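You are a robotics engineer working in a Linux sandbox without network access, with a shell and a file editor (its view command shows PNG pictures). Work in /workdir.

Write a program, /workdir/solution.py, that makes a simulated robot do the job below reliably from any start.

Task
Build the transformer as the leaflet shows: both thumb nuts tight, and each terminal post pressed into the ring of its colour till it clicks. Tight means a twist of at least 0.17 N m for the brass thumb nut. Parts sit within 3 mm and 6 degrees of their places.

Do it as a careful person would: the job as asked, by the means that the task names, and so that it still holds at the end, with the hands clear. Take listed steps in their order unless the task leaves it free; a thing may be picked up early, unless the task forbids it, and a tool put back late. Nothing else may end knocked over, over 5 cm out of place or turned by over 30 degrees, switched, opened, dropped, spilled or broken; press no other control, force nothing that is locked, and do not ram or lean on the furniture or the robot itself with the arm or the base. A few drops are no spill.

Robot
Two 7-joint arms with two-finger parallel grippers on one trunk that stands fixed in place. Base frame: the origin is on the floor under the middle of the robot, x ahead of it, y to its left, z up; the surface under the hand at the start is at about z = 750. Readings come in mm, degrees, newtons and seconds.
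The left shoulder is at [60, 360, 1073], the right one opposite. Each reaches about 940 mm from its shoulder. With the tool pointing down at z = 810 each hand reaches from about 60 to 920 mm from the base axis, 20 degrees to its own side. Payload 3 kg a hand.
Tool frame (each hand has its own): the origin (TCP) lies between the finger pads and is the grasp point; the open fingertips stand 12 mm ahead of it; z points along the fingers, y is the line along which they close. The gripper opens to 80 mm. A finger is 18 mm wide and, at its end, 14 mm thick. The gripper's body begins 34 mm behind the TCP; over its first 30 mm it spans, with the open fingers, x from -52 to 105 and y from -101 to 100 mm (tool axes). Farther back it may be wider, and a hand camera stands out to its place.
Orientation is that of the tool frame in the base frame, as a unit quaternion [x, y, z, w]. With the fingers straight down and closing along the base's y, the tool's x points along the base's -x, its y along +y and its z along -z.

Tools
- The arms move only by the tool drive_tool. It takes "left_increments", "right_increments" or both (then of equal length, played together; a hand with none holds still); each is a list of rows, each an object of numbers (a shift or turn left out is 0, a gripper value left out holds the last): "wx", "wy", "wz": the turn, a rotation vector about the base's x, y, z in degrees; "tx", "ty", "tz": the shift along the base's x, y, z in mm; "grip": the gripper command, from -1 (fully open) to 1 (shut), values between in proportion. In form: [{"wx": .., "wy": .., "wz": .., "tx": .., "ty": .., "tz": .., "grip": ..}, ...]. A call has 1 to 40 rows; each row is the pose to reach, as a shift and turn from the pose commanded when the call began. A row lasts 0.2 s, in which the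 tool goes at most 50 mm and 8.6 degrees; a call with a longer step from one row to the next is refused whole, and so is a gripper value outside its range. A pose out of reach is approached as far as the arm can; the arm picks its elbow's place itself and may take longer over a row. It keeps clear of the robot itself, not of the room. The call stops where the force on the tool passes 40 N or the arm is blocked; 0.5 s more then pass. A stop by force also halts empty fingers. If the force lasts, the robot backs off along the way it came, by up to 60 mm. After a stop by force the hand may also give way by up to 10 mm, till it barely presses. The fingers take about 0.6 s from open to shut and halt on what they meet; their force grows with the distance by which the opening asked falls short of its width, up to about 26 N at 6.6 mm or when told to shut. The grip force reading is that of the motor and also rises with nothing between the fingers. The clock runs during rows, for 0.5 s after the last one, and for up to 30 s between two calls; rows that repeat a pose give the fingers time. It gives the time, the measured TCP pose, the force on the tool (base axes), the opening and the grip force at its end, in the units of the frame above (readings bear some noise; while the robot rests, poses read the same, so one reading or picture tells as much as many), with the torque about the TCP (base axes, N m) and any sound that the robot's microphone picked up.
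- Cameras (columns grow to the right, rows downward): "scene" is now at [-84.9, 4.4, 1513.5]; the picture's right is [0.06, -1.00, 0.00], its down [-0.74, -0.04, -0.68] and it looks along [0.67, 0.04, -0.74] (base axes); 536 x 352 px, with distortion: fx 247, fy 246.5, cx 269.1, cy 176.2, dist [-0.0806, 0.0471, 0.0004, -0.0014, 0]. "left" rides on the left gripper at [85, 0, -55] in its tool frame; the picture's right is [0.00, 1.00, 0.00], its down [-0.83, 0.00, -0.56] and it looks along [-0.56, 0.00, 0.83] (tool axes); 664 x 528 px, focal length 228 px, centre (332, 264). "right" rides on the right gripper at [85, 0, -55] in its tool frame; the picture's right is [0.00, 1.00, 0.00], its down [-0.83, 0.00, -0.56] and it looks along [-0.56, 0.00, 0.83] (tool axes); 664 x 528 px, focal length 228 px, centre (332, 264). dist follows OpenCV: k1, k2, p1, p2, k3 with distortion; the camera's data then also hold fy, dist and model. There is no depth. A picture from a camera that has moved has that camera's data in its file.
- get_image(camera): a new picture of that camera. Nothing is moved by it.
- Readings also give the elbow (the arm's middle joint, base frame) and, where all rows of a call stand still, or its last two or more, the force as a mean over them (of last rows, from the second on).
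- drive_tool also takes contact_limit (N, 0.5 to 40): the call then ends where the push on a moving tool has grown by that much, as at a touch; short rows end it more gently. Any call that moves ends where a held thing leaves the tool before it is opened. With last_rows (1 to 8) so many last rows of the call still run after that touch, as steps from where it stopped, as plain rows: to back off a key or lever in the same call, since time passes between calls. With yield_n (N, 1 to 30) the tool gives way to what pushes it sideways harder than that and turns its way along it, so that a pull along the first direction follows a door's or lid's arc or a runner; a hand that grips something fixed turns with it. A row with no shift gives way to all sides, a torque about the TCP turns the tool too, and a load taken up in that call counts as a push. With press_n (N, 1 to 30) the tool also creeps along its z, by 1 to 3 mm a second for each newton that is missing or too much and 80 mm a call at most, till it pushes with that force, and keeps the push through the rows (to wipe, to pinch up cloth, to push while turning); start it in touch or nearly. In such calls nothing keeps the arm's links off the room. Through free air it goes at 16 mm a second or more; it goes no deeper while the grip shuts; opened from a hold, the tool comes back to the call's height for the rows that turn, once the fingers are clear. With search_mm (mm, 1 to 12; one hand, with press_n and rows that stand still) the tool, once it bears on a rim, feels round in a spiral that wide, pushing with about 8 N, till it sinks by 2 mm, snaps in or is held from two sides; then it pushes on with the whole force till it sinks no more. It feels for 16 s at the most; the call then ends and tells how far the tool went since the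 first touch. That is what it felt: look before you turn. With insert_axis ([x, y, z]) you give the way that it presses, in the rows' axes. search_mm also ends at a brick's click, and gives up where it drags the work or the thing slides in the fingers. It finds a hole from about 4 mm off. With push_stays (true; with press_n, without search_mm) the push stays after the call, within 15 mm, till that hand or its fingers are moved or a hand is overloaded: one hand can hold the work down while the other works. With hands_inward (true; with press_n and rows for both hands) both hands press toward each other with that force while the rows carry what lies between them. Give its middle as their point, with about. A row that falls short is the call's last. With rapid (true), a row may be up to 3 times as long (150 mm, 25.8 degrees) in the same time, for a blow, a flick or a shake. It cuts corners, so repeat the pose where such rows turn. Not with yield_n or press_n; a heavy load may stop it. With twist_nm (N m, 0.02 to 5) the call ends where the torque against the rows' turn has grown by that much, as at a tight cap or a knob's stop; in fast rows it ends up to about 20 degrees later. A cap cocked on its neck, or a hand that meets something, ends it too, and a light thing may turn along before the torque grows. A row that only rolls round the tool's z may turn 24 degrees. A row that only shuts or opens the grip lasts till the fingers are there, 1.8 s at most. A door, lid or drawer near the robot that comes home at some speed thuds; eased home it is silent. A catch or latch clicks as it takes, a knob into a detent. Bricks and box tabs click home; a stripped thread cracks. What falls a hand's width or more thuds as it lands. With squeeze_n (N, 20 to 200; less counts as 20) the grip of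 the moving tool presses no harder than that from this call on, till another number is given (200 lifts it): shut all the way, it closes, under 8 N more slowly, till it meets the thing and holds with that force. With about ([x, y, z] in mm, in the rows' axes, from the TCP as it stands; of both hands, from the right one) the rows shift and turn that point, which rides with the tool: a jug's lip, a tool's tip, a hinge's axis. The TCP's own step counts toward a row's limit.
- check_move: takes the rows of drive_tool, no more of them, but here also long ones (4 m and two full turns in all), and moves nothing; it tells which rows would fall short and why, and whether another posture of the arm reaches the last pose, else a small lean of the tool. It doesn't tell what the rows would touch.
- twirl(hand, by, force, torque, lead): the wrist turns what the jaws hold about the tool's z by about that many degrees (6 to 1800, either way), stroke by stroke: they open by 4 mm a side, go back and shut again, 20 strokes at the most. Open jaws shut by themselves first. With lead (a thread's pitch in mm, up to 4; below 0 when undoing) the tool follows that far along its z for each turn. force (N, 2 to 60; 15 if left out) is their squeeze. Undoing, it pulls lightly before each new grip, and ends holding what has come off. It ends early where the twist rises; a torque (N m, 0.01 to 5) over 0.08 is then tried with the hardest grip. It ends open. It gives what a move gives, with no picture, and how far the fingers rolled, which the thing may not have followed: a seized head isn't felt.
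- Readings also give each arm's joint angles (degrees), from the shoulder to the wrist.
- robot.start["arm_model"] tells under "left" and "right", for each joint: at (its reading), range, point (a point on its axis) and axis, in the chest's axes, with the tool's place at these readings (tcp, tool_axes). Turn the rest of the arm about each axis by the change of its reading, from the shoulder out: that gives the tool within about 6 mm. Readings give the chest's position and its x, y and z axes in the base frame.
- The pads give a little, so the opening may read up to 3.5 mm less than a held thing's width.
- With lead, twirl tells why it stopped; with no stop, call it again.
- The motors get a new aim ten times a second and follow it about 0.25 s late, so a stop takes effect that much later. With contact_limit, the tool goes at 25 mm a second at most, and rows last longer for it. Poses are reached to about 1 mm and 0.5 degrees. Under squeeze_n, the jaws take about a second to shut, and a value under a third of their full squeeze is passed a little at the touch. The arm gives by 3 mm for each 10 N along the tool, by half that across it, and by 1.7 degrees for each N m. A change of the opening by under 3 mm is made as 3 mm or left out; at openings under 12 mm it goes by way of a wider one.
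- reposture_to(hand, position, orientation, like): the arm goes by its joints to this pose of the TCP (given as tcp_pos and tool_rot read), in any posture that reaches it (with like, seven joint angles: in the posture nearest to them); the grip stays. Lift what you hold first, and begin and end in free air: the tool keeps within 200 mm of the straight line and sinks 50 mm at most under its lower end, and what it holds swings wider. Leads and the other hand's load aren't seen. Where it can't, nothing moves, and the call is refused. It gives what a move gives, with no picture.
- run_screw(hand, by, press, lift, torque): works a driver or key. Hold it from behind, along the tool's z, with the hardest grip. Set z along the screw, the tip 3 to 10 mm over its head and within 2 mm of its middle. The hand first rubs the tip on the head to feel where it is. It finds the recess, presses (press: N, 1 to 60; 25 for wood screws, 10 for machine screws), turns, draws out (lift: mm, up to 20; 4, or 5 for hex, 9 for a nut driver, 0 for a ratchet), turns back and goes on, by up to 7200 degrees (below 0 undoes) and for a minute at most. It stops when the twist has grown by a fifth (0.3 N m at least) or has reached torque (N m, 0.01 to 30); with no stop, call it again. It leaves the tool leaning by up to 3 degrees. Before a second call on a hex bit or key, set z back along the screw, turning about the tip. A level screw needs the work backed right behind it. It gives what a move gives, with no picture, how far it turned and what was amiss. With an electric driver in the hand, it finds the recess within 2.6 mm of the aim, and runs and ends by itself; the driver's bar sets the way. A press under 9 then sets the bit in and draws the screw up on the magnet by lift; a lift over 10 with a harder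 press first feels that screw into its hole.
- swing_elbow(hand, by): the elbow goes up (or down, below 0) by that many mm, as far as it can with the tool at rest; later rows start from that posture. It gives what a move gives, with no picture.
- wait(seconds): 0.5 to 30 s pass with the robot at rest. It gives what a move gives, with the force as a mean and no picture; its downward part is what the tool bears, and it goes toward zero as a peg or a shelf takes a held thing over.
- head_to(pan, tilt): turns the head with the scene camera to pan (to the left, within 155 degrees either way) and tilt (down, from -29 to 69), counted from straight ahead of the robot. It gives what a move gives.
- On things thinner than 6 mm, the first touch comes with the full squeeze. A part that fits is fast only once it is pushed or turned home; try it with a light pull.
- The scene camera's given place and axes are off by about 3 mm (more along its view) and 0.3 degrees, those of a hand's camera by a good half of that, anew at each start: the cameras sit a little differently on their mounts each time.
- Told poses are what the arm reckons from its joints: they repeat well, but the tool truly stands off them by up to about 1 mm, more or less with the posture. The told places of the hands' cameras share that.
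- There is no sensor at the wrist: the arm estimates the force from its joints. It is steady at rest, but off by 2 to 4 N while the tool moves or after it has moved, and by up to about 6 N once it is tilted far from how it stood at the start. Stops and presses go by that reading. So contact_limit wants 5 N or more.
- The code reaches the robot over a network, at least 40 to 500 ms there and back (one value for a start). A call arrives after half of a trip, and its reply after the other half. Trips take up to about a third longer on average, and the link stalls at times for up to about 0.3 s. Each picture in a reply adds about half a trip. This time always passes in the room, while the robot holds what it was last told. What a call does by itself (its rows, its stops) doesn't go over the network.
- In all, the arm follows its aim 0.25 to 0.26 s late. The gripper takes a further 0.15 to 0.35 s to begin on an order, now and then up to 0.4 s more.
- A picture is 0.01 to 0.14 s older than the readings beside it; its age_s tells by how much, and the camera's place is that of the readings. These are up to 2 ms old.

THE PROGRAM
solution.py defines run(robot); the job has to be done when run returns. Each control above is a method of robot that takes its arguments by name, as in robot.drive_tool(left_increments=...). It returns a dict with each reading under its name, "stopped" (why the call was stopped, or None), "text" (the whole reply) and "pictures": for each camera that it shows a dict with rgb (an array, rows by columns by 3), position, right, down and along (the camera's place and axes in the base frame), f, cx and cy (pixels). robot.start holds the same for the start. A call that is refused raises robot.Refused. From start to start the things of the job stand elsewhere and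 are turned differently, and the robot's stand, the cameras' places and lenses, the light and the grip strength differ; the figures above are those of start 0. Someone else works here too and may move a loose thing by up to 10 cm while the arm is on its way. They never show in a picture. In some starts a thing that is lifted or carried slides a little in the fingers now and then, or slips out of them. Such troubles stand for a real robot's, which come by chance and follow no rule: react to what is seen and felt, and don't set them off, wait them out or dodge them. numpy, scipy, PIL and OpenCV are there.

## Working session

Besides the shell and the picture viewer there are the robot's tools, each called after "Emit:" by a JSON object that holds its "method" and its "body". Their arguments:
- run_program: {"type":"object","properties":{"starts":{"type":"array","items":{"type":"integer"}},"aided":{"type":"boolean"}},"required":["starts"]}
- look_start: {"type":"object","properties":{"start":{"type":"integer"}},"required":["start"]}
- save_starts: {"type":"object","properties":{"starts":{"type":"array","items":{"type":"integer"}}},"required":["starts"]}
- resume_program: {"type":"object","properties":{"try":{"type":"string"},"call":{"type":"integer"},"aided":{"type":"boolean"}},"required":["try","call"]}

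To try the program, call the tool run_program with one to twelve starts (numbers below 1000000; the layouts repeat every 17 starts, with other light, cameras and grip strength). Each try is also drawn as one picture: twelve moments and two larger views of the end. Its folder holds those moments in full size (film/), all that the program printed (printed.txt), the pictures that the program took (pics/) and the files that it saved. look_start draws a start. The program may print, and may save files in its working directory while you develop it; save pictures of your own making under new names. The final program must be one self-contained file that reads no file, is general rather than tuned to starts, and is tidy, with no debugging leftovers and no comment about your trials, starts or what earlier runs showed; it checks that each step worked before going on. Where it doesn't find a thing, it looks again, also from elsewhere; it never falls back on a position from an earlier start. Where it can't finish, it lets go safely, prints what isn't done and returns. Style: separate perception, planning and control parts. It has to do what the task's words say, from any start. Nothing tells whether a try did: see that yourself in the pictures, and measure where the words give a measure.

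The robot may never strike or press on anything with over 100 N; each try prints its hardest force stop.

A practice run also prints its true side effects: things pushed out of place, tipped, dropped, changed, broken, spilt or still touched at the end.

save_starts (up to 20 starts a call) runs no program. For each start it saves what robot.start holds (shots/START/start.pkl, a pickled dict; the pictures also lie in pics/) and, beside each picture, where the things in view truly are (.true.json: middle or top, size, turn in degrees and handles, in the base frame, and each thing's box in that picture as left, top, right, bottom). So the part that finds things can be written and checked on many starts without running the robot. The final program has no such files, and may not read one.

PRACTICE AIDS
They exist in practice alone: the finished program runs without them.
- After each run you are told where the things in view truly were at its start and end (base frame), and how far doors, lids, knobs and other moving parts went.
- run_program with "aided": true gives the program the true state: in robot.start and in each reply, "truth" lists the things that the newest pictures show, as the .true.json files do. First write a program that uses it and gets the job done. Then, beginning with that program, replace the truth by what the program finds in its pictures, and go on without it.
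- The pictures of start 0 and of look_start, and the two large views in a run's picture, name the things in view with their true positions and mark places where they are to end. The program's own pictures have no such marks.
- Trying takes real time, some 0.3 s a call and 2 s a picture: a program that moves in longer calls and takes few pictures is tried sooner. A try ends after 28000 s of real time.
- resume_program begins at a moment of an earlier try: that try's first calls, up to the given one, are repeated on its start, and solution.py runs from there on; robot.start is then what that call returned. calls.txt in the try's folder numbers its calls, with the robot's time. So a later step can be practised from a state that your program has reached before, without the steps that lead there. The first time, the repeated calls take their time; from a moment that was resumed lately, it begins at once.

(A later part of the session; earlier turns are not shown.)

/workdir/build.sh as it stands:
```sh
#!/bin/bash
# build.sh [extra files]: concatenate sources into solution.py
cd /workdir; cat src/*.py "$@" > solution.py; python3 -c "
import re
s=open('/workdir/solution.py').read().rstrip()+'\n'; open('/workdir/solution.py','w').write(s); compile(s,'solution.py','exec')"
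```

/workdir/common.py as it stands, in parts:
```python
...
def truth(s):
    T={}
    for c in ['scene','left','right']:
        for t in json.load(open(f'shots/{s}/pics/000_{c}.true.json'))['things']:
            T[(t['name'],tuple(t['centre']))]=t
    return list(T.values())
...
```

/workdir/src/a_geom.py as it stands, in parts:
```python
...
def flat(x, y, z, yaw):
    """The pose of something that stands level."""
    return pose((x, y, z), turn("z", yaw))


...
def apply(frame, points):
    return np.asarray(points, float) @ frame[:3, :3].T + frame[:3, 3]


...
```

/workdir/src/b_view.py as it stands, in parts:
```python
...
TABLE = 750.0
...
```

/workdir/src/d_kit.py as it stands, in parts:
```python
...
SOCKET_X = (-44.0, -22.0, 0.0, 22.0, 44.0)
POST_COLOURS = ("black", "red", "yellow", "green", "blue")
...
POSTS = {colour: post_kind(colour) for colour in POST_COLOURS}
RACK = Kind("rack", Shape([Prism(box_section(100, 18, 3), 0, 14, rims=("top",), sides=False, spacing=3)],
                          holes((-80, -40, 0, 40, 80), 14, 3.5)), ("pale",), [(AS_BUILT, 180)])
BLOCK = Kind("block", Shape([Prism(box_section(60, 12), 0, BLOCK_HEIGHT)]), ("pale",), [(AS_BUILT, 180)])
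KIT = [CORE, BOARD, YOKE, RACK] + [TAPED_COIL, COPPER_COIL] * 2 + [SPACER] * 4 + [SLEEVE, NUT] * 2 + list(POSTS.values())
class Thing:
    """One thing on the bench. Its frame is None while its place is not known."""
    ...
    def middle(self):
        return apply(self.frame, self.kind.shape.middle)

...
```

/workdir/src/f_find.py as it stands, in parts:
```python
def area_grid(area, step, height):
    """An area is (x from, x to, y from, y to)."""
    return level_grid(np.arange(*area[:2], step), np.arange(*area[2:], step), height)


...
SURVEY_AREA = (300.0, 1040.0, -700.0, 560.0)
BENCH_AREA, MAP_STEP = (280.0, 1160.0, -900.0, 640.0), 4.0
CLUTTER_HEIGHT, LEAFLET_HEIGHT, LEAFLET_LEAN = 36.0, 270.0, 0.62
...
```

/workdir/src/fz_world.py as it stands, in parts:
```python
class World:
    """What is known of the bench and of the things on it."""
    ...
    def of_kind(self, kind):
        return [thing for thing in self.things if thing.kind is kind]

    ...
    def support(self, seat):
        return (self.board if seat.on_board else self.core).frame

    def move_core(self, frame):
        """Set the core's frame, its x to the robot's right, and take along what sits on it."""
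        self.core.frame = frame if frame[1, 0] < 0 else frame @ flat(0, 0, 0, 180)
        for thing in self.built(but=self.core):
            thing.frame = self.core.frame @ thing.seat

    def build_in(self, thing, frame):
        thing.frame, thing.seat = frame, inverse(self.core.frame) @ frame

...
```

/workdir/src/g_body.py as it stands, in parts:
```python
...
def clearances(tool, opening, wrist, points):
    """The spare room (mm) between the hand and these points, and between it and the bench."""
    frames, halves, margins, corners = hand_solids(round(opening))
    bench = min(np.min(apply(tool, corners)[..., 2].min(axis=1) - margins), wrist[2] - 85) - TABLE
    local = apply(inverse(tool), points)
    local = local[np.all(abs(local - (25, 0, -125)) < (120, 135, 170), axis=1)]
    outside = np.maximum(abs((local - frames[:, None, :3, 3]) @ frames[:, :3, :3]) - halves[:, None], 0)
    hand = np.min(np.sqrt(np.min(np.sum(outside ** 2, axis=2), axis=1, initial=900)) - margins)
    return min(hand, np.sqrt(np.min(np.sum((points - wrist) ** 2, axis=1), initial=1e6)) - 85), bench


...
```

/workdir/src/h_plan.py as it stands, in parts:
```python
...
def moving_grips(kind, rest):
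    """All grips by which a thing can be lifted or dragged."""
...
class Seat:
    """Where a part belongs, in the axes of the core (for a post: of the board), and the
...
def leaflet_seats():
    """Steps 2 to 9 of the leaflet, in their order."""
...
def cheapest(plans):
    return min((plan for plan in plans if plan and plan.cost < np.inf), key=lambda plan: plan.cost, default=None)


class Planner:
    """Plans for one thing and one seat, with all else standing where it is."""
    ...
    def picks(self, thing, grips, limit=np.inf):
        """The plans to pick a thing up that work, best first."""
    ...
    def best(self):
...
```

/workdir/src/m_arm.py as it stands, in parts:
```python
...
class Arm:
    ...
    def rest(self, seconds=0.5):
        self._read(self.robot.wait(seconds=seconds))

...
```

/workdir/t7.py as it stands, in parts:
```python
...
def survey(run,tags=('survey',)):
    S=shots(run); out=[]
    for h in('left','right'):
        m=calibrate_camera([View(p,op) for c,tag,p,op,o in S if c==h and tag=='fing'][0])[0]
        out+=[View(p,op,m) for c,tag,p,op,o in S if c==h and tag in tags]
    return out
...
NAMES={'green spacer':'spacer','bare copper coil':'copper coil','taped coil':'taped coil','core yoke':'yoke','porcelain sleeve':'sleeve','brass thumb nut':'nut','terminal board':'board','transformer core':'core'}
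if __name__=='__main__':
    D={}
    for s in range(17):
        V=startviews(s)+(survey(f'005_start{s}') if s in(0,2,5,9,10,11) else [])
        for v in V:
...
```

Emit:
{"method": "run_program", "body": {"starts": [1,3,4,6,7,8,12,13,14,15,16]}}

```text
start 1: the program crashed; ended at 0 s after 0 calls; force stops 0; side effects: none; picture: runs/011_start1/film.png
truly, at the start (base frame, mm): transformer core middle [748.0, 70.0, 820.0], turned -90.0 degrees; green spacer middle [673.0, 417.0, 755.0], turned -36.0 degrees; green spacer middle [549.0, 48.0, 755.0], turned 120.0 degrees; bare copper coil middle [586.0, 259.0, 762.0], turned -7.0 degrees; bare copper coil middle [818.0, 443.0, 762.0], turned -159.0 degrees; green spacer middle [734.0, 286.0, 755.0], turned -163.0 degrees; green spacer middle [839.0, 304.0, 755.0], turned -150.0 degrees; taped coil middle [625.0, 140.0, 760.0], turned 7.0 degrees; taped coil middle [648.0, 333.0, 760.0], turned 174.0 degrees; core yoke middle [851.0, 122.0, 758.0], turned 107.0 degrees; porcelain sleeve middle [631.0, -143.0, 757.0], turned 164.0 degrees; porcelain sleeve middle [851.0, -38.0, 757.0], turned -67.0 degrees; terminal board middle [814.0, -189.0, 766.0], turned -88.0 degrees; brass thumb nut middle [651.0, -234.0, 757.0], turned -20.0 degrees; brass thumb nut middle [687.0, -94.0, 757.0], turned -38.0 degrees; green terminal post middle [922.0, -173.0, 757.0], turned -91.0 degrees
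truly, at the end (base frame, mm): transformer core middle [748.0, 70.0, 820.0], turned -90.0 degrees; green spacer middle [673.0, 417.0, 755.0], turned -36.0 degrees; green spacer middle [549.0, 48.0, 755.0], turned 120.0 degrees; bare copper coil middle [586.0, 259.0, 762.0], turned -7.0 degrees; bare copper coil middle [818.0, 443.0, 762.0], turned -159.0 degrees; green spacer middle [734.0, 286.0, 755.0], turned -163.0 degrees; green spacer middle [839.0, 304.0, 755.0], turned -150.0 degrees; taped coil middle [625.0, 140.0, 760.0], turned 7.0 degrees; taped coil middle [648.0, 333.0, 760.0], turned 174.0 degrees; core yoke middle [851.0, 122.0, 758.0], turned 107.0 degrees; porcelain sleeve middle [631.0, -143.0, 757.0], turned 164.0 degrees; porcelain sleeve middle [851.0, -38.0, 757.0], turned -67.0 degrees; terminal board middle [814.0, -189.0, 766.0], turned -88.0 degrees; brass thumb nut middle [651.0, -234.0, 757.0], turned -20.0 degrees; brass thumb nut middle [687.0, -94.0, 757.0], turned -38.0 degrees; green terminal post middle [922.0, -173.0, 757.0], turned -91.0 degrees
Traceback (most recent call last):
  File "solution.py", line 689
    self.grid = area_grid(SURVEY_AREA = (300.0, 1040.0, -700.0, 560.0)
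                                        ^^^^^^^^^^^^^^^^^^^^^^^^^^^^^^
SyntaxError: invalid syntax. Perhaps you forgot a comma?

start 3: the program crashed; ended at 0 s after 0 calls; force stops 0; side effects: none; picture: runs/011_start3/film.png
truly, at the start (base frame, mm): transformer core middle [744.0, -94.0, 820.0], turned -88.0 degrees; green spacer middle [574.0, 54.0, 755.0], turned -169.0 degrees; green spacer middle [678.0, 274.0, 755.0], turned 94.0 degrees; bare copper coil middle [818.0, 317.0, 762.0], turned 106.0 degrees; bare copper coil middle [742.0, 84.0, 762.0], turned -135.0 degrees; green spacer middle [492.0, 68.0, 755.0], turned -173.0 degrees; green spacer middle [882.0, 111.0, 755.0], turned -177.0 degrees; taped coil middle [890.0, 202.0, 760.0], turned -67.0 degrees; taped coil middle [726.0, 180.0, 760.0], turned 138.0 degrees; core yoke middle [867.0, -68.0, 758.0], turned -107.0 degrees; porcelain sleeve middle [658.0, -325.0, 757.0], turned 94.0 degrees; porcelain sleeve middle [628.0, -69.0, 757.0], turned 0.0 degrees; terminal board middle [864.0, -338.0, 766.0], turned -87.0 degrees; brass thumb nut middle [864.0, -198.0, 757.0], turned 24.0 degrees; brass thumb nut middle [665.0, -424.0, 757.0], turned 36.0 degrees; green terminal post middle [541.0, -149.0, 757.0], turned 168.0 degrees
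truly, at the end (base frame, mm): transformer core middle [744.0, -94.0, 820.0], turned -88.0 degrees; green spacer middle [574.0, 54.0, 755.0], turned -169.0 degrees; green spacer middle [678.0, 274.0, 755.0], turned 94.0 degrees; bare copper coil middle [818.0, 317.0, 762.0], turned 106.0 degrees; bare copper coil middle [742.0, 84.0, 762.0], turned -135.0 degrees; green spacer middle [492.0, 68.0, 755.0], turned -173.0 degrees; green spacer middle [882.0, 111.0, 755.0], turned -177.0 degrees; taped coil middle [890.0, 202.0, 760.0], turned -67.0 degrees; taped coil middle [726.0, 180.0, 760.0], turned 138.0 degrees; core yoke middle [867.0, -68.0, 758.0], turned -107.0 degrees; porcelain sleeve middle [658.0, -325.0, 757.0], turned 94.0 degrees; porcelain sleeve middle [628.0, -69.0, 757.0], turned 0.0 degrees; terminal board middle [864.0, -338.0, 766.0], turned -87.0 degrees; brass thumb nut middle [864.0, -198.0, 757.0], turned 24.0 degrees; brass thumb nut middle [665.0, -424.0, 757.0], turned 36.0 degrees; green terminal post middle [541.0, -149.0, 757.0], turned 168.0 degrees
Traceback (most recent call last):
  File "solution.py", line 689
    self.grid = area_grid(SURVEY_AREA = (300.0, 1040.0, -700.0, 560.0)
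                                        ^^^^^^^^^^^^^^^^^^^^^^^^^^^^^^
SyntaxError: invalid syntax. Perhaps you forgot a comma?

start 4: the program crashed; ended at 0 s after 0 calls; force stops 0; side effects: none; picture: runs/011_start4/film.png
truly, at the start (base frame, mm): transformer core middle [748.0, 20.0, 820.0], turned -90.0 degrees; green spacer middle [708.0, 179.0, 755.0], turned 31.0 degrees; green spacer middle [648.0, 333.0, 755.0], turned -24.0 degrees; bare copper coil middle [708.0, 255.0, 762.0], turned 1.0 degrees; bare copper coil middle [720.0, 420.0, 762.0], turned -165.0 degrees; green spacer middle [526.0, 217.0, 755.0], turned 58.0 degrees; green spacer middle [767.0, 341.0, 755.0], turned 71.0 degrees; taped coil middle [555.0, 335.0, 760.0], turned -91.0 degrees; taped coil middle [872.0, 251.0, 760.0], turned 145.0 degrees; core yoke middle [873.0, 45.0, 758.0], turned -74.0 degrees; porcelain sleeve middle [941.0, -348.0, 757.0], turned 164.0 degrees; porcelain sleeve middle [522.0, 68.0, 757.0], turned 53.0 degrees; terminal board middle [828.0, -183.0, 766.0], turned -94.0 degrees; brass thumb nut middle [655.0, -41.0, 757.0], turned 92.0 degrees; brass thumb nut middle [773.0, -386.0, 757.0], turned -136.0 degrees; green terminal post middle [634.0, 89.0, 757.0], turned 48.0 degrees
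truly, at the end (base frame, mm): transformer core middle [748.0, 20.0, 820.0], turned -90.0 degrees; green spacer middle [708.0, 179.0, 755.0], turned 31.0 degrees; green spacer middle [648.0, 333.0, 755.0], turned -24.0 degrees; bare copper coil middle [708.0, 255.0, 762.0], turned 1.0 degrees; bare copper coil middle [720.0, 420.0, 762.0], turned -165.0 degrees; green spacer middle [526.0, 217.0, 755.0], turned 58.0 degrees; green spacer middle [767.0, 341.0, 755.0], turned 71.0 degrees; taped coil middle [555.0, 335.0, 760.0], turned -91.0 degrees; taped coil middle [872.0, 251.0, 760.0], turned 145.0 degrees; core yoke middle [873.0, 45.0, 758.0], turned -74.0 degrees; porcelain sleeve middle [941.0, -348.0, 757.0], turned 164.0 degrees; porcelain sleeve middle [522.0, 68.0, 757.0], turned 53.0 degrees; terminal board middle [828.0, -183.0, 766.0], turned -94.0 degrees; brass thumb nut middle [655.0, -41.0, 757.0], turned 92.0 degrees; brass thumb nut middle [773.0, -386.0, 757.0], turned -136.0 degrees; green terminal post middle [634.0, 89.0, 757.0], turned 48.0 degrees
Traceback (most recent call last):
  File "solution.py", line 689
    self.grid = area_grid(SURVEY_AREA = (300.0, 1040.0, -700.0, 560.0)
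                                        ^^^^^^^^^^^^^^^^^^^^^^^^^^^^^^
SyntaxError: invalid syntax. Perhaps you forgot a comma?

start 6: the program crashed; ended at 0 s after 0 calls; force stops 0; side effects: none; picture: runs/011_start6/film.png
truly, at the start (base frame, mm): transformer core middle [656.0, -142.0, 820.0], turned -90.0 degrees; green spacer middle [432.0, -55.0, 755.0], turned -94.0 degrees; green spacer middle [437.0, 70.0, 755.0], turned 139.0 degrees; bare copper coil middle [682.0, 22.0, 762.0], turned -94.0 degrees; bare copper coil middle [474.0, 252.0, 762.0], turned 156.0 degrees; green spacer middle [593.0, 126.0, 755.0], turned -38.0 degrees; green spacer middle [685.0, 99.0, 755.0], turned 57.0 degrees; taped coil middle [806.0, 170.0, 760.0], turned 138.0 degrees; taped coil middle [555.0, -62.0, 760.0], turned -81.0 degrees; core yoke middle [767.0, -81.0, 758.0], turned -78.0 degrees; porcelain sleeve middle [911.0, -364.0, 757.0], turned -83.0 degrees; porcelain sleeve middle [484.0, -132.0, 757.0], turned 139.0 degrees; terminal board middle [737.0, -351.0, 766.0], turned -79.0 degrees; brass thumb nut middle [429.0, -212.0, 757.0], turned -115.0 degrees; brass thumb nut middle [713.0, -552.0, 757.0], turned -132.0 degrees; green terminal post middle [656.0, -533.0, 757.0], turned 95.0 degrees
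truly, at the end (base frame, mm): transformer core middle [656.0, -142.0, 820.0], turned -90.0 degrees; green spacer middle [432.0, -55.0, 755.0], turned -94.0 degrees; green spacer middle [437.0, 70.0, 755.0], turned 139.0 degrees; bare copper coil middle [682.0, 22.0, 762.0], turned -94.0 degrees; bare copper coil middle [474.0, 252.0, 762.0], turned 156.0 degrees; green spacer middle [593.0, 126.0, 755.0], turned -38.0 degrees; green spacer middle [685.0, 99.0, 755.0], turned 57.0 degrees; taped coil middle [806.0, 170.0, 760.0], turned 138.0 degrees; taped coil middle [555.0, -62.0, 760.0], turned -81.0 degrees; core yoke middle [767.0, -81.0, 758.0], turned -78.0 degrees; porcelain sleeve middle [911.0, -364.0, 757.0], turned -83.0 degrees; porcelain sleeve middle [484.0, -132.0, 757.0], turned 139.0 degrees; terminal board middle [737.0, -351.0, 766.0], turned -79.0 degrees; brass thumb nut middle [429.0, -212.0, 757.0], turned -115.0 degrees; brass thumb nut middle [713.0, -552.0, 757.0], turned -132.0 degrees; green terminal post middle [656.0, -533.0, 757.0], turned 95.0 degrees
Traceback (most recent call last):
  File "solution.py", line 689
    self.grid = area_grid(SURVEY_AREA = (300.0, 1040.0, -700.0, 560.0)
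                                        ^^^^^^^^^^^^^^^^^^^^^^^^^^^^^^
SyntaxError: invalid syntax. Perhaps you forgot a comma?

start 7: the program crashed; ended at 0 s after 0 calls; force stops 0; side effects: none; picture: runs/011_start7/film.png
truly, at the start (base frame, mm): transformer core middle [666.0, -68.0, 820.0], turned -101.0 degrees; green spacer middle [539.0, 204.0, 755.0], turned -65.0 degrees; green spacer middle [485.0, 90.0, 755.0], turned -67.0 degrees; bare copper coil middle [442.0, 188.0, 762.0], turned -15.0 degrees; bare copper coil middle [669.0, 287.0, 762.0], turned -167.0 degrees; green spacer middle [504.0, -135.0, 755.0], turned 174.0 degrees; green spacer middle [550.0, -43.0, 755.0], turned -117.0 degrees; taped coil middle [748.0, 273.0, 760.0], turned 26.0 degrees; taped coil middle [700.0, 116.0, 760.0], turned -167.0 degrees; core yoke middle [762.0, -64.0, 758.0], turned -90.0 degrees; porcelain sleeve middle [434.0, -376.0, 757.0], turned 129.0 degrees; porcelain sleeve middle [415.0, -330.0, 757.0], turned 3.0 degrees; terminal board middle [728.0, -330.0, 766.0], turned -90.0 degrees; brass thumb nut middle [595.0, -266.0, 757.0], turned 48.0 degrees; brass thumb nut middle [803.0, -345.0, 757.0], turned -37.0 degrees; green terminal post middle [754.0, -446.0, 757.0], turned -166.0 degrees
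truly, at the end (base frame, mm): transformer core middle [666.0, -68.0, 820.0], turned -101.0 degrees; green spacer middle [539.0, 204.0, 755.0], turned -65.0 degrees; green spacer middle [485.0, 90.0, 755.0], turned -67.0 degrees; bare copper coil middle [442.0, 188.0, 762.0], turned -15.0 degrees; bare copper coil middle [669.0, 287.0, 762.0], turned -167.0 degrees; green spacer middle [504.0, -135.0, 755.0], turned 174.0 degrees; green spacer middle [550.0, -43.0, 755.0], turned -117.0 degrees; taped coil middle [748.0, 273.0, 760.0], turned 26.0 degrees; taped coil middle [700.0, 116.0, 760.0], turned -167.0 degrees; core yoke middle [762.0, -64.0, 758.0], turned -90.0 degrees; porcelain sleeve middle [434.0, -376.0, 757.0], turned 129.0 degrees; porcelain sleeve middle [415.0, -330.0, 757.0], turned 3.0 degrees; terminal board middle [728.0, -330.0, 766.0], turned -90.0 degrees; brass thumb nut middle [595.0, -266.0, 757.0], turned 48.0 degrees; brass thumb nut middle [803.0, -345.0, 757.0], turned -37.0 degrees; green terminal post middle [754.0, -446.0, 757.0], turned -166.0 degrees
Traceback (most recent call last):
  File "solution.py", line 689
    self.grid = area_grid(SURVEY_AREA = (300.0, 1040.0, -700.0, 560.0)
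                                        ^^^^^^^^^^^^^^^^^^^^^^^^^^^^^^
SyntaxError: invalid syntax. Perhaps you forgot a comma?

start 8: the program crashed; ended at 0 s after 0 calls; force stops 0; side effects: none; picture: runs/011_start8/film.png
truly, at the start (base frame, mm): transformer core middle [648.0, 47.0, 820.0], turned -91.0 degrees; green spacer middle [645.0, 278.0, 755.0], turned -121.0 degrees; green spacer middle [464.0, 350.0, 755.0], turned 102.0 degrees; bare copper coil middle [768.0, 264.0, 762.0], turned 138.0 degrees; bare copper coil middle [679.0, 402.0, 762.0], turned 127.0 degrees; green spacer middle [532.0, 177.0, 755.0], turned -109.0 degrees; green spacer middle [522.0, 13.0, 755.0], turned 95.0 degrees; taped coil middle [587.0, 436.0, 760.0], turned 98.0 degrees; taped coil middle [406.0, 188.0, 760.0], turned -6.0 degrees; core yoke middle [741.0, 110.0, 758.0], turned -89.0 degrees; porcelain sleeve middle [604.0, -119.0, 757.0], turned -172.0 degrees; porcelain sleeve middle [590.0, -206.0, 757.0], turned -5.0 degrees; terminal board middle [712.0, -235.0, 766.0], turned -88.0 degrees; brass thumb nut middle [709.0, -100.0, 757.0], turned 159.0 degrees; brass thumb nut middle [604.0, -375.0, 757.0], turned -92.0 degrees; green terminal post middle [451.0, 17.0, 757.0], turned 36.0 degrees
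truly, at the end (base frame, mm): transformer core middle [648.0, 47.0, 820.0], turned -91.0 degrees; green spacer middle [645.0, 278.0, 755.0], turned -121.0 degrees; green spacer middle [464.0, 350.0, 755.0], turned 102.0 degrees; bare copper coil middle [768.0, 264.0, 762.0], turned 138.0 degrees; bare copper coil middle [679.0, 402.0, 762.0], turned 127.0 degrees; green spacer middle [532.0, 177.0, 755.0], turned -109.0 degrees; green spacer middle [522.0, 13.0, 755.0], turned 95.0 degrees; taped coil middle [587.0, 436.0, 760.0], turned 98.0 degrees; taped coil middle [406.0, 188.0, 760.0], turned -6.0 degrees; core yoke middle [741.0, 110.0, 758.0], turned -89.0 degrees; porcelain sleeve middle [604.0, -119.0, 757.0], turned -172.0 degrees; porcelain sleeve middle [590.0, -206.0, 757.0], turned -5.0 degrees; terminal board middle [712.0, -235.0, 766.0], turned -88.0 degrees; brass thumb nut middle [709.0, -100.0, 757.0], turned 159.0 degrees; brass thumb nut middle [604.0, -375.0, 757.0], turned -92.0 degrees; green terminal post middle [451.0, 17.0, 757.0], turned 36.0 degrees
Traceback (most recent call last):
  File "solution.py", line 689
    self.grid = area_grid(SURVEY_AREA = (300.0, 1040.0, -700.0, 560.0)
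                                        ^^^^^^^^^^^^^^^^^^^^^^^^^^^^^^
SyntaxError: invalid syntax. Perhaps you forgot a comma?

start 12: the program crashed; ended at 0 s after 0 calls; force stops 0; side effects: none; picture: runs/011_start12/film.png
truly, at the start (base frame, mm): transformer core middle [652.0, -147.0, 820.0], turned -82.0 degrees; green spacer middle [446.0, 77.0, 755.0], turned -76.0 degrees; green spacer middle [464.0, 214.0, 755.0], turned 60.0 degrees; bare copper coil middle [532.0, 42.0, 762.0], turned -122.0 degrees; bare copper coil middle [673.0, 271.0, 762.0], turned -169.0 degrees; green spacer middle [791.0, 198.0, 755.0], turned 67.0 degrees; green spacer middle [679.0, 6.0, 755.0], turned 82.0 degrees; taped coil middle [582.0, 261.0, 760.0], turned -78.0 degrees; taped coil middle [624.0, 146.0, 760.0], turned -40.0 degrees; core yoke middle [750.0, -132.0, 758.0], turned -97.0 degrees; porcelain sleeve middle [516.0, -258.0, 757.0], turned 175.0 degrees; porcelain sleeve middle [504.0, -94.0, 757.0], turned 27.0 degrees; terminal board middle [725.0, -378.0, 766.0], turned -87.0 degrees; brass thumb nut middle [797.0, -290.0, 757.0], turned -57.0 degrees; brass thumb nut middle [532.0, -408.0, 757.0], turned -66.0 degrees; green terminal post middle [799.0, -399.0, 757.0], turned -160.0 degrees
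truly, at the end (base frame, mm): transformer core middle [652.0, -147.0, 820.0], turned -82.0 degrees; green spacer middle [446.0, 77.0, 755.0], turned -76.0 degrees; green spacer middle [464.0, 214.0, 755.0], turned 60.0 degrees; bare copper coil middle [532.0, 42.0, 762.0], turned -122.0 degrees; bare copper coil middle [673.0, 271.0, 762.0], turned -169.0 degrees; green spacer middle [791.0, 198.0, 755.0], turned 67.0 degrees; green spacer middle [679.0, 6.0, 755.0], turned 82.0 degrees; taped coil middle [582.0, 261.0, 760.0], turned -78.0 degrees; taped coil middle [624.0, 146.0, 760.0], turned -40.0 degrees; core yoke middle [750.0, -132.0, 758.0], turned -97.0 degrees; porcelain sleeve middle [516.0, -258.0, 757.0], turned 175.0 degrees; porcelain sleeve middle [504.0, -94.0, 757.0], turned 27.0 degrees; terminal board middle [725.0, -378.0, 766.0], turned -87.0 degrees; brass thumb nut middle [797.0, -290.0, 757.0], turned -57.0 degrees; brass thumb nut middle [532.0, -408.0, 757.0], turned -66.0 degrees; green terminal post middle [799.0, -399.0, 757.0], turned -160.0 degrees
Traceback (most recent call last):
  File "solution.py", line 689
    self.grid = area_grid(SURVEY_AREA = (300.0, 1040.0, -700.0, 560.0)
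                                        ^^^^^^^^^^^^^^^^^^^^^^^^^^^^^^
SyntaxError: invalid syntax. Perhaps you forgot a comma?

start 13: the program crashed; ended at 0 s after 0 calls; force stops 0; side effects: none; picture: runs/011_start13/film.png
truly, at the start (base frame, mm): transformer core middle [689.0, 19.0, 820.0], turned -93.0 degrees; green spacer middle [534.0, 13.0, 755.0], turned -176.0 degrees; green spacer middle [812.0, 288.0, 755.0], turned -111.0 degrees; bare copper coil middle [626.0, 222.0, 762.0], turned -97.0 degrees; bare copper coil middle [811.0, 425.0, 762.0], turned 164.0 degrees; green spacer middle [590.0, 109.0, 755.0], turned -14.0 degrees; green spacer middle [793.0, 189.0, 755.0], turned 90.0 degrees; taped coil middle [660.0, 394.0, 760.0], turned 85.0 degrees; taped coil middle [510.0, 189.0, 760.0], turned 84.0 degrees; core yoke middle [789.0, 9.0, 758.0], turned -87.0 degrees; porcelain sleeve middle [606.0, -17.0, 757.0], turned -177.0 degrees; porcelain sleeve middle [837.0, -194.0, 757.0], turned -72.0 degrees; terminal board middle [760.0, -206.0, 766.0], turned -89.0 degrees; brass thumb nut middle [548.0, -128.0, 757.0], turned 165.0 degrees; brass thumb nut middle [482.0, -82.0, 757.0], turned 93.0 degrees; green terminal post middle [647.0, 155.0, 757.0], turned 169.0 degrees
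truly, at the end (base frame, mm): transformer core middle [689.0, 19.0, 820.0], turned -93.0 degrees; green spacer middle [534.0, 13.0, 755.0], turned -176.0 degrees; green spacer middle [812.0, 288.0, 755.0], turned -111.0 degrees; bare copper coil middle [626.0, 222.0, 762.0], turned -97.0 degrees; bare copper coil middle [811.0, 425.0, 762.0], turned 164.0 degrees; green spacer middle [590.0, 109.0, 755.0], turned -14.0 degrees; green spacer middle [793.0, 189.0, 755.0], turned 90.0 degrees; taped coil middle [660.0, 394.0, 760.0], turned 85.0 degrees; taped coil middle [510.0, 189.0, 760.0], turned 84.0 degrees; core yoke middle [789.0, 9.0, 758.0], turned -87.0 degrees; porcelain sleeve middle [606.0, -17.0, 757.0], turned -177.0 degrees; porcelain sleeve middle [837.0, -194.0, 757.0], turned -72.0 degrees; terminal board middle [760.0, -206.0, 766.0], turned -89.0 degrees; brass thumb nut middle [548.0, -128.0, 757.0], turned 165.0 degrees; brass thumb nut middle [482.0, -82.0, 757.0], turned 93.0 degrees; green terminal post middle [647.0, 155.0, 757.0], turned 169.0 degrees
Traceback (most recent call last):
  File "solution.py", line 689
    self.grid = area_grid(SURVEY_AREA = (300.0, 1040.0, -700.0, 560.0)
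                                        ^^^^^^^^^^^^^^^^^^^^^^^^^^^^^^
SyntaxError: invalid syntax. Perhaps you forgot a comma?

start 14: the program crashed; ended at 0 s after 0 calls; force stops 0; side effects: none; picture: runs/011_start14/film.png
truly, at the start (base frame, mm): transformer core middle [533.0, 55.0, 820.0], turned -138.0 degrees; green spacer middle [727.0, -27.0, 755.0], turned 136.0 degrees; green spacer middle [716.0, 175.0, 755.0], turned 84.0 degrees; bare copper coil middle [688.0, 96.0, 762.0], turned 46.0 degrees; bare copper coil middle [460.0, 274.0, 762.0], turned 33.0 degrees; green spacer middle [569.0, 423.0, 755.0], turned 39.0 degrees; green spacer middle [826.0, 216.0, 755.0], turned 25.0 degrees; taped coil middle [618.0, 253.0, 760.0], turned 70.0 degrees; taped coil middle [783.0, 315.0, 760.0], turned -99.0 degrees; core yoke middle [809.0, 41.0, 758.0], turned -94.0 degrees; porcelain sleeve middle [687.0, -95.0, 757.0], turned 72.0 degrees; porcelain sleeve middle [606.0, -358.0, 757.0], turned 110.0 degrees; terminal board middle [814.0, -245.0, 766.0], turned -89.0 degrees; brass thumb nut middle [746.0, -382.0, 757.0], turned 10.0 degrees; brass thumb nut middle [419.0, -315.0, 757.0], turned 57.0 degrees; green terminal post middle [560.0, -147.0, 757.0], turned 3.0 degrees
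truly, at the end (base frame, mm): transformer core middle [533.0, 55.0, 820.0], turned -138.0 degrees; green spacer middle [727.0, -27.0, 755.0], turned 136.0 degrees; green spacer middle [716.0, 175.0, 755.0], turned 84.0 degrees; bare copper coil middle [688.0, 96.0, 762.0], turned 46.0 degrees; bare copper coil middle [460.0, 274.0, 762.0], turned 33.0 degrees; green spacer middle [569.0, 423.0, 755.0], turned 39.0 degrees; green spacer middle [826.0, 216.0, 755.0], turned 25.0 degrees; taped coil middle [618.0, 253.0, 760.0], turned 70.0 degrees; taped coil middle [783.0, 315.0, 760.0], turned -99.0 degrees; core yoke middle [809.0, 41.0, 758.0], turned -94.0 degrees; porcelain sleeve middle [687.0, -95.0, 757.0], turned 72.0 degrees; porcelain sleeve middle [606.0, -358.0, 757.0], turned 110.0 degrees; terminal board middle [814.0, -245.0, 766.0], turned -89.0 degrees; brass thumb nut middle [746.0, -382.0, 757.0], turned 10.0 degrees; brass thumb nut middle [419.0, -315.0, 757.0], turned 57.0 degrees; green terminal post middle [560.0, -147.0, 757.0], turned 3.0 degrees
Traceback (most recent call last):
  File "solution.py", line 689
    self.grid = area_grid(SURVEY_AREA = (300.0, 1040.0, -700.0, 560.0)
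                                        ^^^^^^^^^^^^^^^^^^^^^^^^^^^^^^
SyntaxError: invalid syntax. Perhaps you forgot a comma?

start 15: the program crashed; ended at 0 s after 0 calls; force stops 0; side effects: none; picture: runs/011_start15/film.png
truly, at the start (base frame, mm): transformer core middle [648.0, -130.0, 820.0], turned -90.0 degrees; green spacer middle [483.0, -268.0, 755.0], turned 73.0 degrees; green spacer middle [786.0, 140.0, 755.0], turned 153.0 degrees; bare copper coil middle [561.0, 20.0, 762.0], turned -104.0 degrees; bare copper coil middle [680.0, 261.0, 762.0], turned 60.0 degrees; green spacer middle [479.0, 95.0, 755.0], turned 39.0 degrees; green spacer middle [767.0, 55.0, 755.0], turned 81.0 degrees; taped coil middle [694.0, 25.0, 760.0], turned -1.0 degrees; taped coil middle [686.0, 109.0, 760.0], turned 176.0 degrees; core yoke middle [763.0, -122.0, 758.0], turned -93.0 degrees; porcelain sleeve middle [519.0, -355.0, 757.0], turned -140.0 degrees; porcelain sleeve middle [586.0, -535.0, 757.0], turned 74.0 degrees; terminal board middle [734.0, -380.0, 766.0], turned -101.0 degrees; brass thumb nut middle [543.0, -550.0, 757.0], turned 102.0 degrees; brass thumb nut middle [771.0, -252.0, 757.0], turned 81.0 degrees; green terminal post middle [530.0, -113.0, 757.0], turned -159.0 degrees
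truly, at the end (base frame, mm): transformer core middle [648.0, -130.0, 820.0], turned -90.0 degrees; green spacer middle [483.0, -268.0, 755.0], turned 73.0 degrees; green spacer middle [786.0, 140.0, 755.0], turned 153.0 degrees; bare copper coil middle [561.0, 20.0, 762.0], turned -104.0 degrees; bare copper coil middle [680.0, 261.0, 762.0], turned 60.0 degrees; green spacer middle [479.0, 95.0, 755.0], turned 39.0 degrees; green spacer middle [767.0, 55.0, 755.0], turned 81.0 degrees; taped coil middle [694.0, 25.0, 760.0], turned -1.0 degrees; taped coil middle [686.0, 109.0, 760.0], turned 176.0 degrees; core yoke middle [763.0, -122.0, 758.0], turned -93.0 degrees; porcelain sleeve middle [519.0, -355.0, 757.0], turned -140.0 degrees; porcelain sleeve middle [586.0, -535.0, 757.0], turned 74.0 degrees; terminal board middle [734.0, -380.0, 766.0], turned -101.0 degrees; brass thumb nut middle [543.0, -550.0, 757.0], turned 102.0 degrees; brass thumb nut middle [771.0, -252.0, 757.0], turned 81.0 degrees; green terminal post middle [530.0, -113.0, 757.0], turned -159.0 degrees
Traceback (most recent call last):
  File "solution.py", line 689
    self.grid = area_grid(SURVEY_AREA = (300.0, 1040.0, -700.0, 560.0)
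                                        ^^^^^^^^^^^^^^^^^^^^^^^^^^^^^^
SyntaxError: invalid syntax. Perhaps you forgot a comma?

start 16: the program crashed; ended at 0 s after 0 calls; force stops 0; side effects: none; picture: runs/011_start16/film.png
truly, at the start (base frame, mm): transformer core middle [698.0, -30.0, 820.0], turned -90.0 degrees; green spacer middle [546.0, -155.0, 755.0], turned 61.0 degrees; green spacer middle [744.0, 232.0, 755.0], turned -39.0 degrees; bare copper coil middle [650.0, 377.0, 762.0], turned 67.0 degrees; bare copper coil middle [811.0, 313.0, 762.0], turned 107.0 degrees; green spacer middle [487.0, 345.0, 755.0], turned -17.0 degrees; green spacer middle [784.0, 115.0, 755.0], turned -36.0 degrees; taped coil middle [505.0, 157.0, 760.0], turned -65.0 degrees; taped coil middle [628.0, 177.0, 760.0], turned 148.0 degrees; core yoke middle [537.0, 16.0, 758.0], turned 153.0 degrees; porcelain sleeve middle [542.0, -446.0, 757.0], turned 2.0 degrees; porcelain sleeve middle [638.0, -319.0, 757.0], turned 78.0 degrees; terminal board middle [768.0, -277.0, 766.0], turned -88.0 degrees; brass thumb nut middle [621.0, -253.0, 757.0], turned 135.0 degrees; brass thumb nut middle [636.0, -188.0, 757.0], turned 155.0 degrees; green terminal post middle [597.0, -73.0, 757.0], turned -102.0 degrees
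truly, at the end (base frame, mm): transformer core middle [698.0, -30.0, 820.0], turned -90.0 degrees; green spacer middle [546.0, -155.0, 755.0], turned 61.0 degrees; green spacer middle [744.0, 232.0, 755.0], turned -39.0 degrees; bare copper coil middle [650.0, 377.0, 762.0], turned 67.0 degrees; bare copper coil middle [811.0, 313.0, 762.0], turned 107.0 degrees; green spacer middle [487.0, 345.0, 755.0], turned -17.0 degrees; green spacer middle [784.0, 115.0, 755.0], turned -36.0 degrees; taped coil middle [505.0, 157.0, 760.0], turned -65.0 degrees; taped coil middle [628.0, 177.0, 760.0], turned 148.0 degrees; core yoke middle [537.0, 16.0, 758.0], turned 153.0 degrees; porcelain sleeve middle [542.0, -446.0, 757.0], turned 2.0 degrees; porcelain sleeve middle [638.0, -319.0, 757.0], turned 78.0 degrees; terminal board middle [768.0, -277.0, 766.0], turned -88.0 degrees; brass thumb nut middle [621.0, -253.0, 757.0], turned 135.0 degrees; brass thumb nut middle [636.0, -188.0, 757.0], turned 155.0 degrees; green terminal post middle [597.0, -73.0, 757.0], turned -102.0 degrees
Traceback (most recent call last):
  File "solution.py", line 689
    self.grid = area_grid(SURVEY_AREA = (300.0, 1040.0, -700.0, 560.0)
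                                        ^^^^^^^^^^^^^^^^^^^^^^^^^^^^^^
SyntaxError: invalid syntax. Perhaps you forgot a comma?
```

```bash
cd /workdir && python3 - <<'E'
s=open('src/f_find.py').read()
s=s.replace("area_grid(SURVEY_AREA = (300.0, 1040.0, -700.0, 560.0)\nBENCH_AREA, MAP_STEP","area_grid(BENCH_AREA, MAP_STEP")
open('src/f_find.py','w').write(s)
E
./build.sh && cat > t12.py <<'E'
from t7 import *
import time,os
KN={k.name:k for k in KIT}
class FakeBench:
    def __init__(s,foot,y0):
        P=[(foot+h*LEAFLET_LEAN,y,750+h) for y in np.arange(y0-215,y0+216,8) for h in np.arange(0,270,12)]
        P+=[(foot+h*LEAFLET_LEAN+d,y,750+h) for y in(y0-215,y0+215) for h in np.arange(0,270,12) for d in np.arange(0,170-h*.62,10)]
        s.points=np.array(P,float)
    def room_at(s,p): return min(430-p[1],p[0]-320)
FAKE={1:(940,70),3:(938,-94),4:(940,20),6:(848,-130),7:(848,-70),8:(840,47),12:(842,-147),13:(880,15),14:(890,10),15:(840,-130),16:(890,-30)}
def world_of(s):
    W=World()
    if s in FAKE:
        for t in truth(s):
            k=KN[NAMES.get(t['name'],t['name'].replace(' terminal',''))]
            th=[x for x in W.of_kind(k) if x.frame is None][0]; th.rest=k.rests[0]; th.frame=flat(*t['centre'][:2],750,t['yaw'])@th.rest.pose
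        W.move_core(W.core.frame); W.bench=FakeBench(*FAKE[s])
        r=W.of_kind(RACK)[0]; r.rest=RACK.rests[0]; r.frame=flat(W.board.middle[0]-72,W.board.middle[1]-10,750,-90)
        W.fixtures.append(Thing(BLOCK,W.board.base,BLOCK.rests[0]))
    else:
        f=f'/tmp/w{s}.pkl'
        if not os.path.exists(f):
            W.survey(survey(f'005_start{s}')); pickle.dump(([t.frame for t in W.things],W.bench),open(f,'wb')); W=World()
        fr,W.bench=pickle.load(open(f,'rb'))
        for t,x in zip(W.things,fr): t.frame,t.rest=x,t.kind.rests[0]
        W.fixtures.append(Thing(BLOCK,W.board.base,BLOCK.rests[0]))
    return W
def simulate(W):
    out=[]
    seats=leaflet_seats()+[Seat(POSTS[c],x,8,18) for c,x in zip(POST_COLOURS,SOCKET_X)]
    for seat in seats:
        c=[t for t in W.of_kind(seat.kind) if t.seat is None and t.frame is not None]
        if not c: continue
        txt=seat.kind.name[:3]+':'; t0=time.time()
        for k in range(4):
            p=cheapest(Planner(W,t,seat,{}).best() for t in c)
            if not p: txt+='NONE'; break
            c=[p.thing]; g=p.grip; sd='LR'[p.side<0]; d=(f'l{g.lean:.0f}' if g.lean else '')+(f's{g.skew:.0f}' if g.skew else '')+(f'a{g.along:.0f}' if g.along else '')
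            if p.spot is not None: txt+=f'{sd}{d}>'; p.thing.frame=p.spot@p.thing.rest.pose
            elif p.trail: txt+=f'{sd}{d}~{len(p.trail)*15}>'; p.thing.frame=p.trail[-1]@p.thing.rest.pose
            else:
                txt+=f'{sd}{d}'+(f'({p.cost:.0f})' if p.cost>25 else ''); W.build_in(p.thing,W.support(seat)@flat(seat.x,0,seat.height,0)); break
        out.append(txt+(f'[{time.time()-t0:.0f}s]' if time.time()-t0>3 else ''))
    return ' '.join(out)
if __name__=='__main__':
    for s in map(int,sys.argv[1:]): print(s,simulate(world_of(s)),flush=True)
E
export OMP_NUM_THREADS=1; (python3 t12.py 0 1 2 3 4 5 6 7 > /tmp/a.txt 2>&1 & python3 t12.py 8 9 10 11 12 13 14 15 16 > /tmp/b.txt 2>&1; wait); cat /tmp/a.txt /tmp/b.txt
```

```text
0 spa:NONE spa:NONE cop:L cop:R spa:NONE spa:NONE tap:L tap:Ll-15>R yok:Ls8a20>L(26) sle:L sle:L boa:NONE nut:L nut:R bla:NONE red:R>Rl-50 yel:NONE gre:NONE blu:NONE
1 spa:L spa:R cop:L cop:L(28) spa:L spa:L(28) tap:L tap:L yok:Ll-15a78~90>L sle:L sle:NONE boa:R>L nut:L[9s] nut:R gre:NONE
2 spa:NONE spa:NONE cop:L cop:Ll-45>R spa:NONE spa:NONE tap:L tap:L(44) yok:NONE sle:R sle:L boa:R nut:R nut:L bla:Rs-15>Ll-50 red:Rl-50(27) yel:Rs-28>Rl-50 gre:NONE blu:R>Rl-50
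3 spa:R spa:R cop:L>R cop:L>R spa:L>R spa:Ll-30>R tap:L>R tap:Ll-30>R yok:NONE sle:R sle:R boa:NONE nut:R[5s] nut:Rl-30>R[5s] gre:Rl-50(25)
4 spa:L spa:R cop:L cop:L>R spa:L spa:Ll-15>R tap:L tap:Ll15>R yok:Ll-45a-78~135>L sle:L[6s] sle:Rl-45>R[6s] boa:Ra10 nut:L[5s] nut:R gre:Ll-15>Rl-50
5 spa:NONE spa:NONE cop:L cop:L>R spa:NONE spa:NONE tap:L tap:Rl-15>R yok:L sle:R sle:NONE boa:R nut:R nut:R(29) bla:NONE red:NONE yel:NONE gre:NONE blu:NONE
6 spa:L spa:R cop:L cop:R spa:L spa:R tap:L tap:L>R yok:Ll-30s-8a-20>R sle:L sle:NONE boa:R nut:R nut:L>R[7s] gre:R>Rl-50
7 spa:L spa:R cop:L cop:R spa:L spa:R tap:L tap:L yok:Ll-30a-78~135>L sle:L[6s] sle:Rl-15>L[5s] boa:R nut:R nut:R gre:Rl-50(37)
8 spa:L spa:R cop:L cop:L>R spa:L spa:Ll-15>R tap:L tap:R yok:Ll-30s-8a-20>R sle:L sle:L boa:R nut:R nut:R gre:Rl-15>Ll-50
9 spa:NONE spa:NONE cop:L cop:Ll-15>R spa:NONE spa:NONE tap:L tap:L>R yok:NONE sle:L sle:L boa:R nut:R nut:R(30) bla:NONE red:Rl-15>Rl-50 yel:L>Rl-50 gre:NONE blu:L>Rl-50
10 spa:L spa:NONE cop:L cop:Ll-30>R spa:NONE spa:NONE tap:L tap:L>R yok:NONE sle:L sle:R boa:R nut:L nut:R bla:Rl-15>Ll-50 red:NONE yel:NONE gre:Ll-15>Rl-50 blu:R>Rl-50
11 spa:NONE spa:NONE cop:L cop:R spa:NONE spa:NONE tap:L tap:L>R yok:NONE sle:R sle:R boa:Ra10 nut:R nut:R bla:NONE red:NONE yel:Rl-50 gre:NONE blu:Rl-50
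12 spa:L spa:R cop:L cop:R spa:L spa:R tap:L tap:Ll-15>R yok:Ra-78~135>L sle:L sle:R(33) boa:R nut:R nut:R(32) gre:R>Rl-50
13 spa:L spa:R cop:L cop:L(29) spa:L spa:R tap:L tap:R yok:NONE sle:R(28)[6s] sle:Ll-30>R[7s] boa:R nut:L nut:L gre:Rl-50
14 spa:L spa:R cop:L cop:R spa:L spa:L tap:L tap:L yok:Ll-30s8>R sle:R sle:R boa:R nut:L nut:R gre:Rl-50
15 spa:L spa:R cop:L cop:R spa:L spa:L>R tap:L tap:R yok:NONE sle:R sle:R boa:R nut:R nut:R gre:Rl-50
16 spa:L spa:Ll-15>R[3s] cop:L cop:L>R spa:L spa:L>R tap:L tap:R yok:R sle:R sle:R(29) boa:R nut:R nut:R gre:Rl-50(25)
```

```bash
cd /workdir && python3 - <<'E'
s=open('src/g_body.py').read()
s=s.replace("    bench = min(np.min(apply(tool, corners)[..., 2].min(axis=1) - margins), wrist[2] - 85) - TABLE\n",
"    bench = min(np.min(apply(tool, corners)[..., 2].min(axis=1) - margins) + 2.2, wrist[2] - 85) - TABLE\n")
open('src/g_body.py','w').write(s)
E
export OMP_NUM_THREADS=1; (python3 t12.py 0 2 5 > /tmp/a.txt 2>&1 & python3 t12.py 9 10 11 > /tmp/b.txt 2>&1; wait); cat /tmp/a.txt /tmp/b.txt
cat > t13.py <<'E'
from t12 import *
def upto(s,n):
    W=world_of(s); seats=leaflet_seats()
    for seat in seats[:n]:
        t=[t for t in W.of_kind(seat.kind) if t.seat is None][0]; W.build_in(t,W.core.frame@flat(seat.x,0,seat.height,0))
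    return W,seats[n]
if __name__=='__main__':
  for s,n in((1,9),(6,9),(3,11),(3,8),(13,8),(15,8)):
    W,seat=upto(s,n)
    for t in W.of_kind(seat.kind):
        P=Planner(W,t,seat,{}); pk=P.picks(t,moving_grips(t.kind,t.rest))
        print(s,t.kind.name,t.middle,len(pk),[(p.side,p.grip.yaw,p.grip.lean,p.grip.skew,p.grip.along,round(p.cost)) for p in pk[:4]])
E
python3 t13.py
```

```text
0 spa:L spa:R cop:L cop:R spa:L spa:Ll-15>R tap:L tap:Ll-15>R yok:Ll-15s8>R sle:L sle:L boa:NONE nut:L nut:R bla:Rl-15>Ll-50 red:R>Rl-50 yel:L>Rl-50 gre:L>Rl-50 blu:Rl-15>Rl-50
2 spa:L spa:R cop:L cop:Ll-45>R spa:L spa:R tap:L tap:L(44) yok:Ll-30a78~135>L sle:R sle:L boa:R nut:R nut:L bla:Rs-15>Ll-50 red:Rl-50(27) yel:Rs-28>Rl-50 gre:R>Rl-50 blu:R>Rl-50
5 spa:L spa:NONE cop:L cop:L>R spa:NONE spa:NONE tap:L tap:Rl-15>R yok:L sle:R sle:R boa:R nut:R nut:R(29) bla:Rl-15>Ll-50 red:Rl-50 yel:L>Rl-50 gre:Rl-15>Rl-50 blu:Rl-50(26)
9 spa:L spa:R cop:L cop:Ll-15>R spa:L spa:R tap:L tap:L>R yok:NONE sle:L sle:L boa:R nut:R nut:R(30) bla:Ll-45s-15>Ll-50 red:Rl-15>Rl-50 yel:L>Rl-50 gre:Rl-50 blu:L>Rl-50
10 spa:L spa:R cop:L cop:Ll-30>R spa:L spa:R tap:L tap:L>R yok:NONE sle:L sle:R boa:R nut:L nut:R bla:Rl-15>Ll-50 red:R>Ll-50 yel:R>Rl-50 gre:Ll-15>Rl-50 blu:R>Rl-50
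11 spa:L spa:R cop:L cop:R spa:L spa:R tap:L tap:L>R yok:R sle:R sle:R boa:Ra10 nut:R nut:R bla:Rl-50 red:Rl-50 yel:Rl-50 gre:R>Rl-50 blu:Rl-50
1 sleeve [ 631. -143.  757.] 380 [(1, 30, 0, 0, 0, 0), (1, 210, 0, 0, 0, 0), (1, 330, 0, 0, 0, 0), (1, 195, 0, 0, 0, 0)]
1 sleeve [851. -38. 757.] 0 []
6 sleeve [ 911. -364.  757.] 0 []
6 sleeve [ 484. -132.  757.] 430 [(1, 30, 0, 0, 0, 0), (1, 210, 0, 0, 0, 0), (1, 330, 0, 0, 0, 0), (1, 15, 0, 0, 0, 0)]
3 board [ 864. -338.  766.] 0 []
3 yoke [867. -68. 758.] 0 []
13 yoke [789.   9. 758.] 14 [(-1, 180, -15, 0, 78, 22), (-1, 180, -30, 0, 78, 23), (-1, 180, -30, 0, 65, 25), (-1, 0, 15, 0, 78, 26)]
15 yoke [ 763. -122.  758.] 24 [(-1, 0, 0, 0, -78, 19), (-1, 180, -30, 0, 78, 28), (1, 0, -45, 8, -78, 31), (-1, 0, 0, 0, -78, 33)]
```

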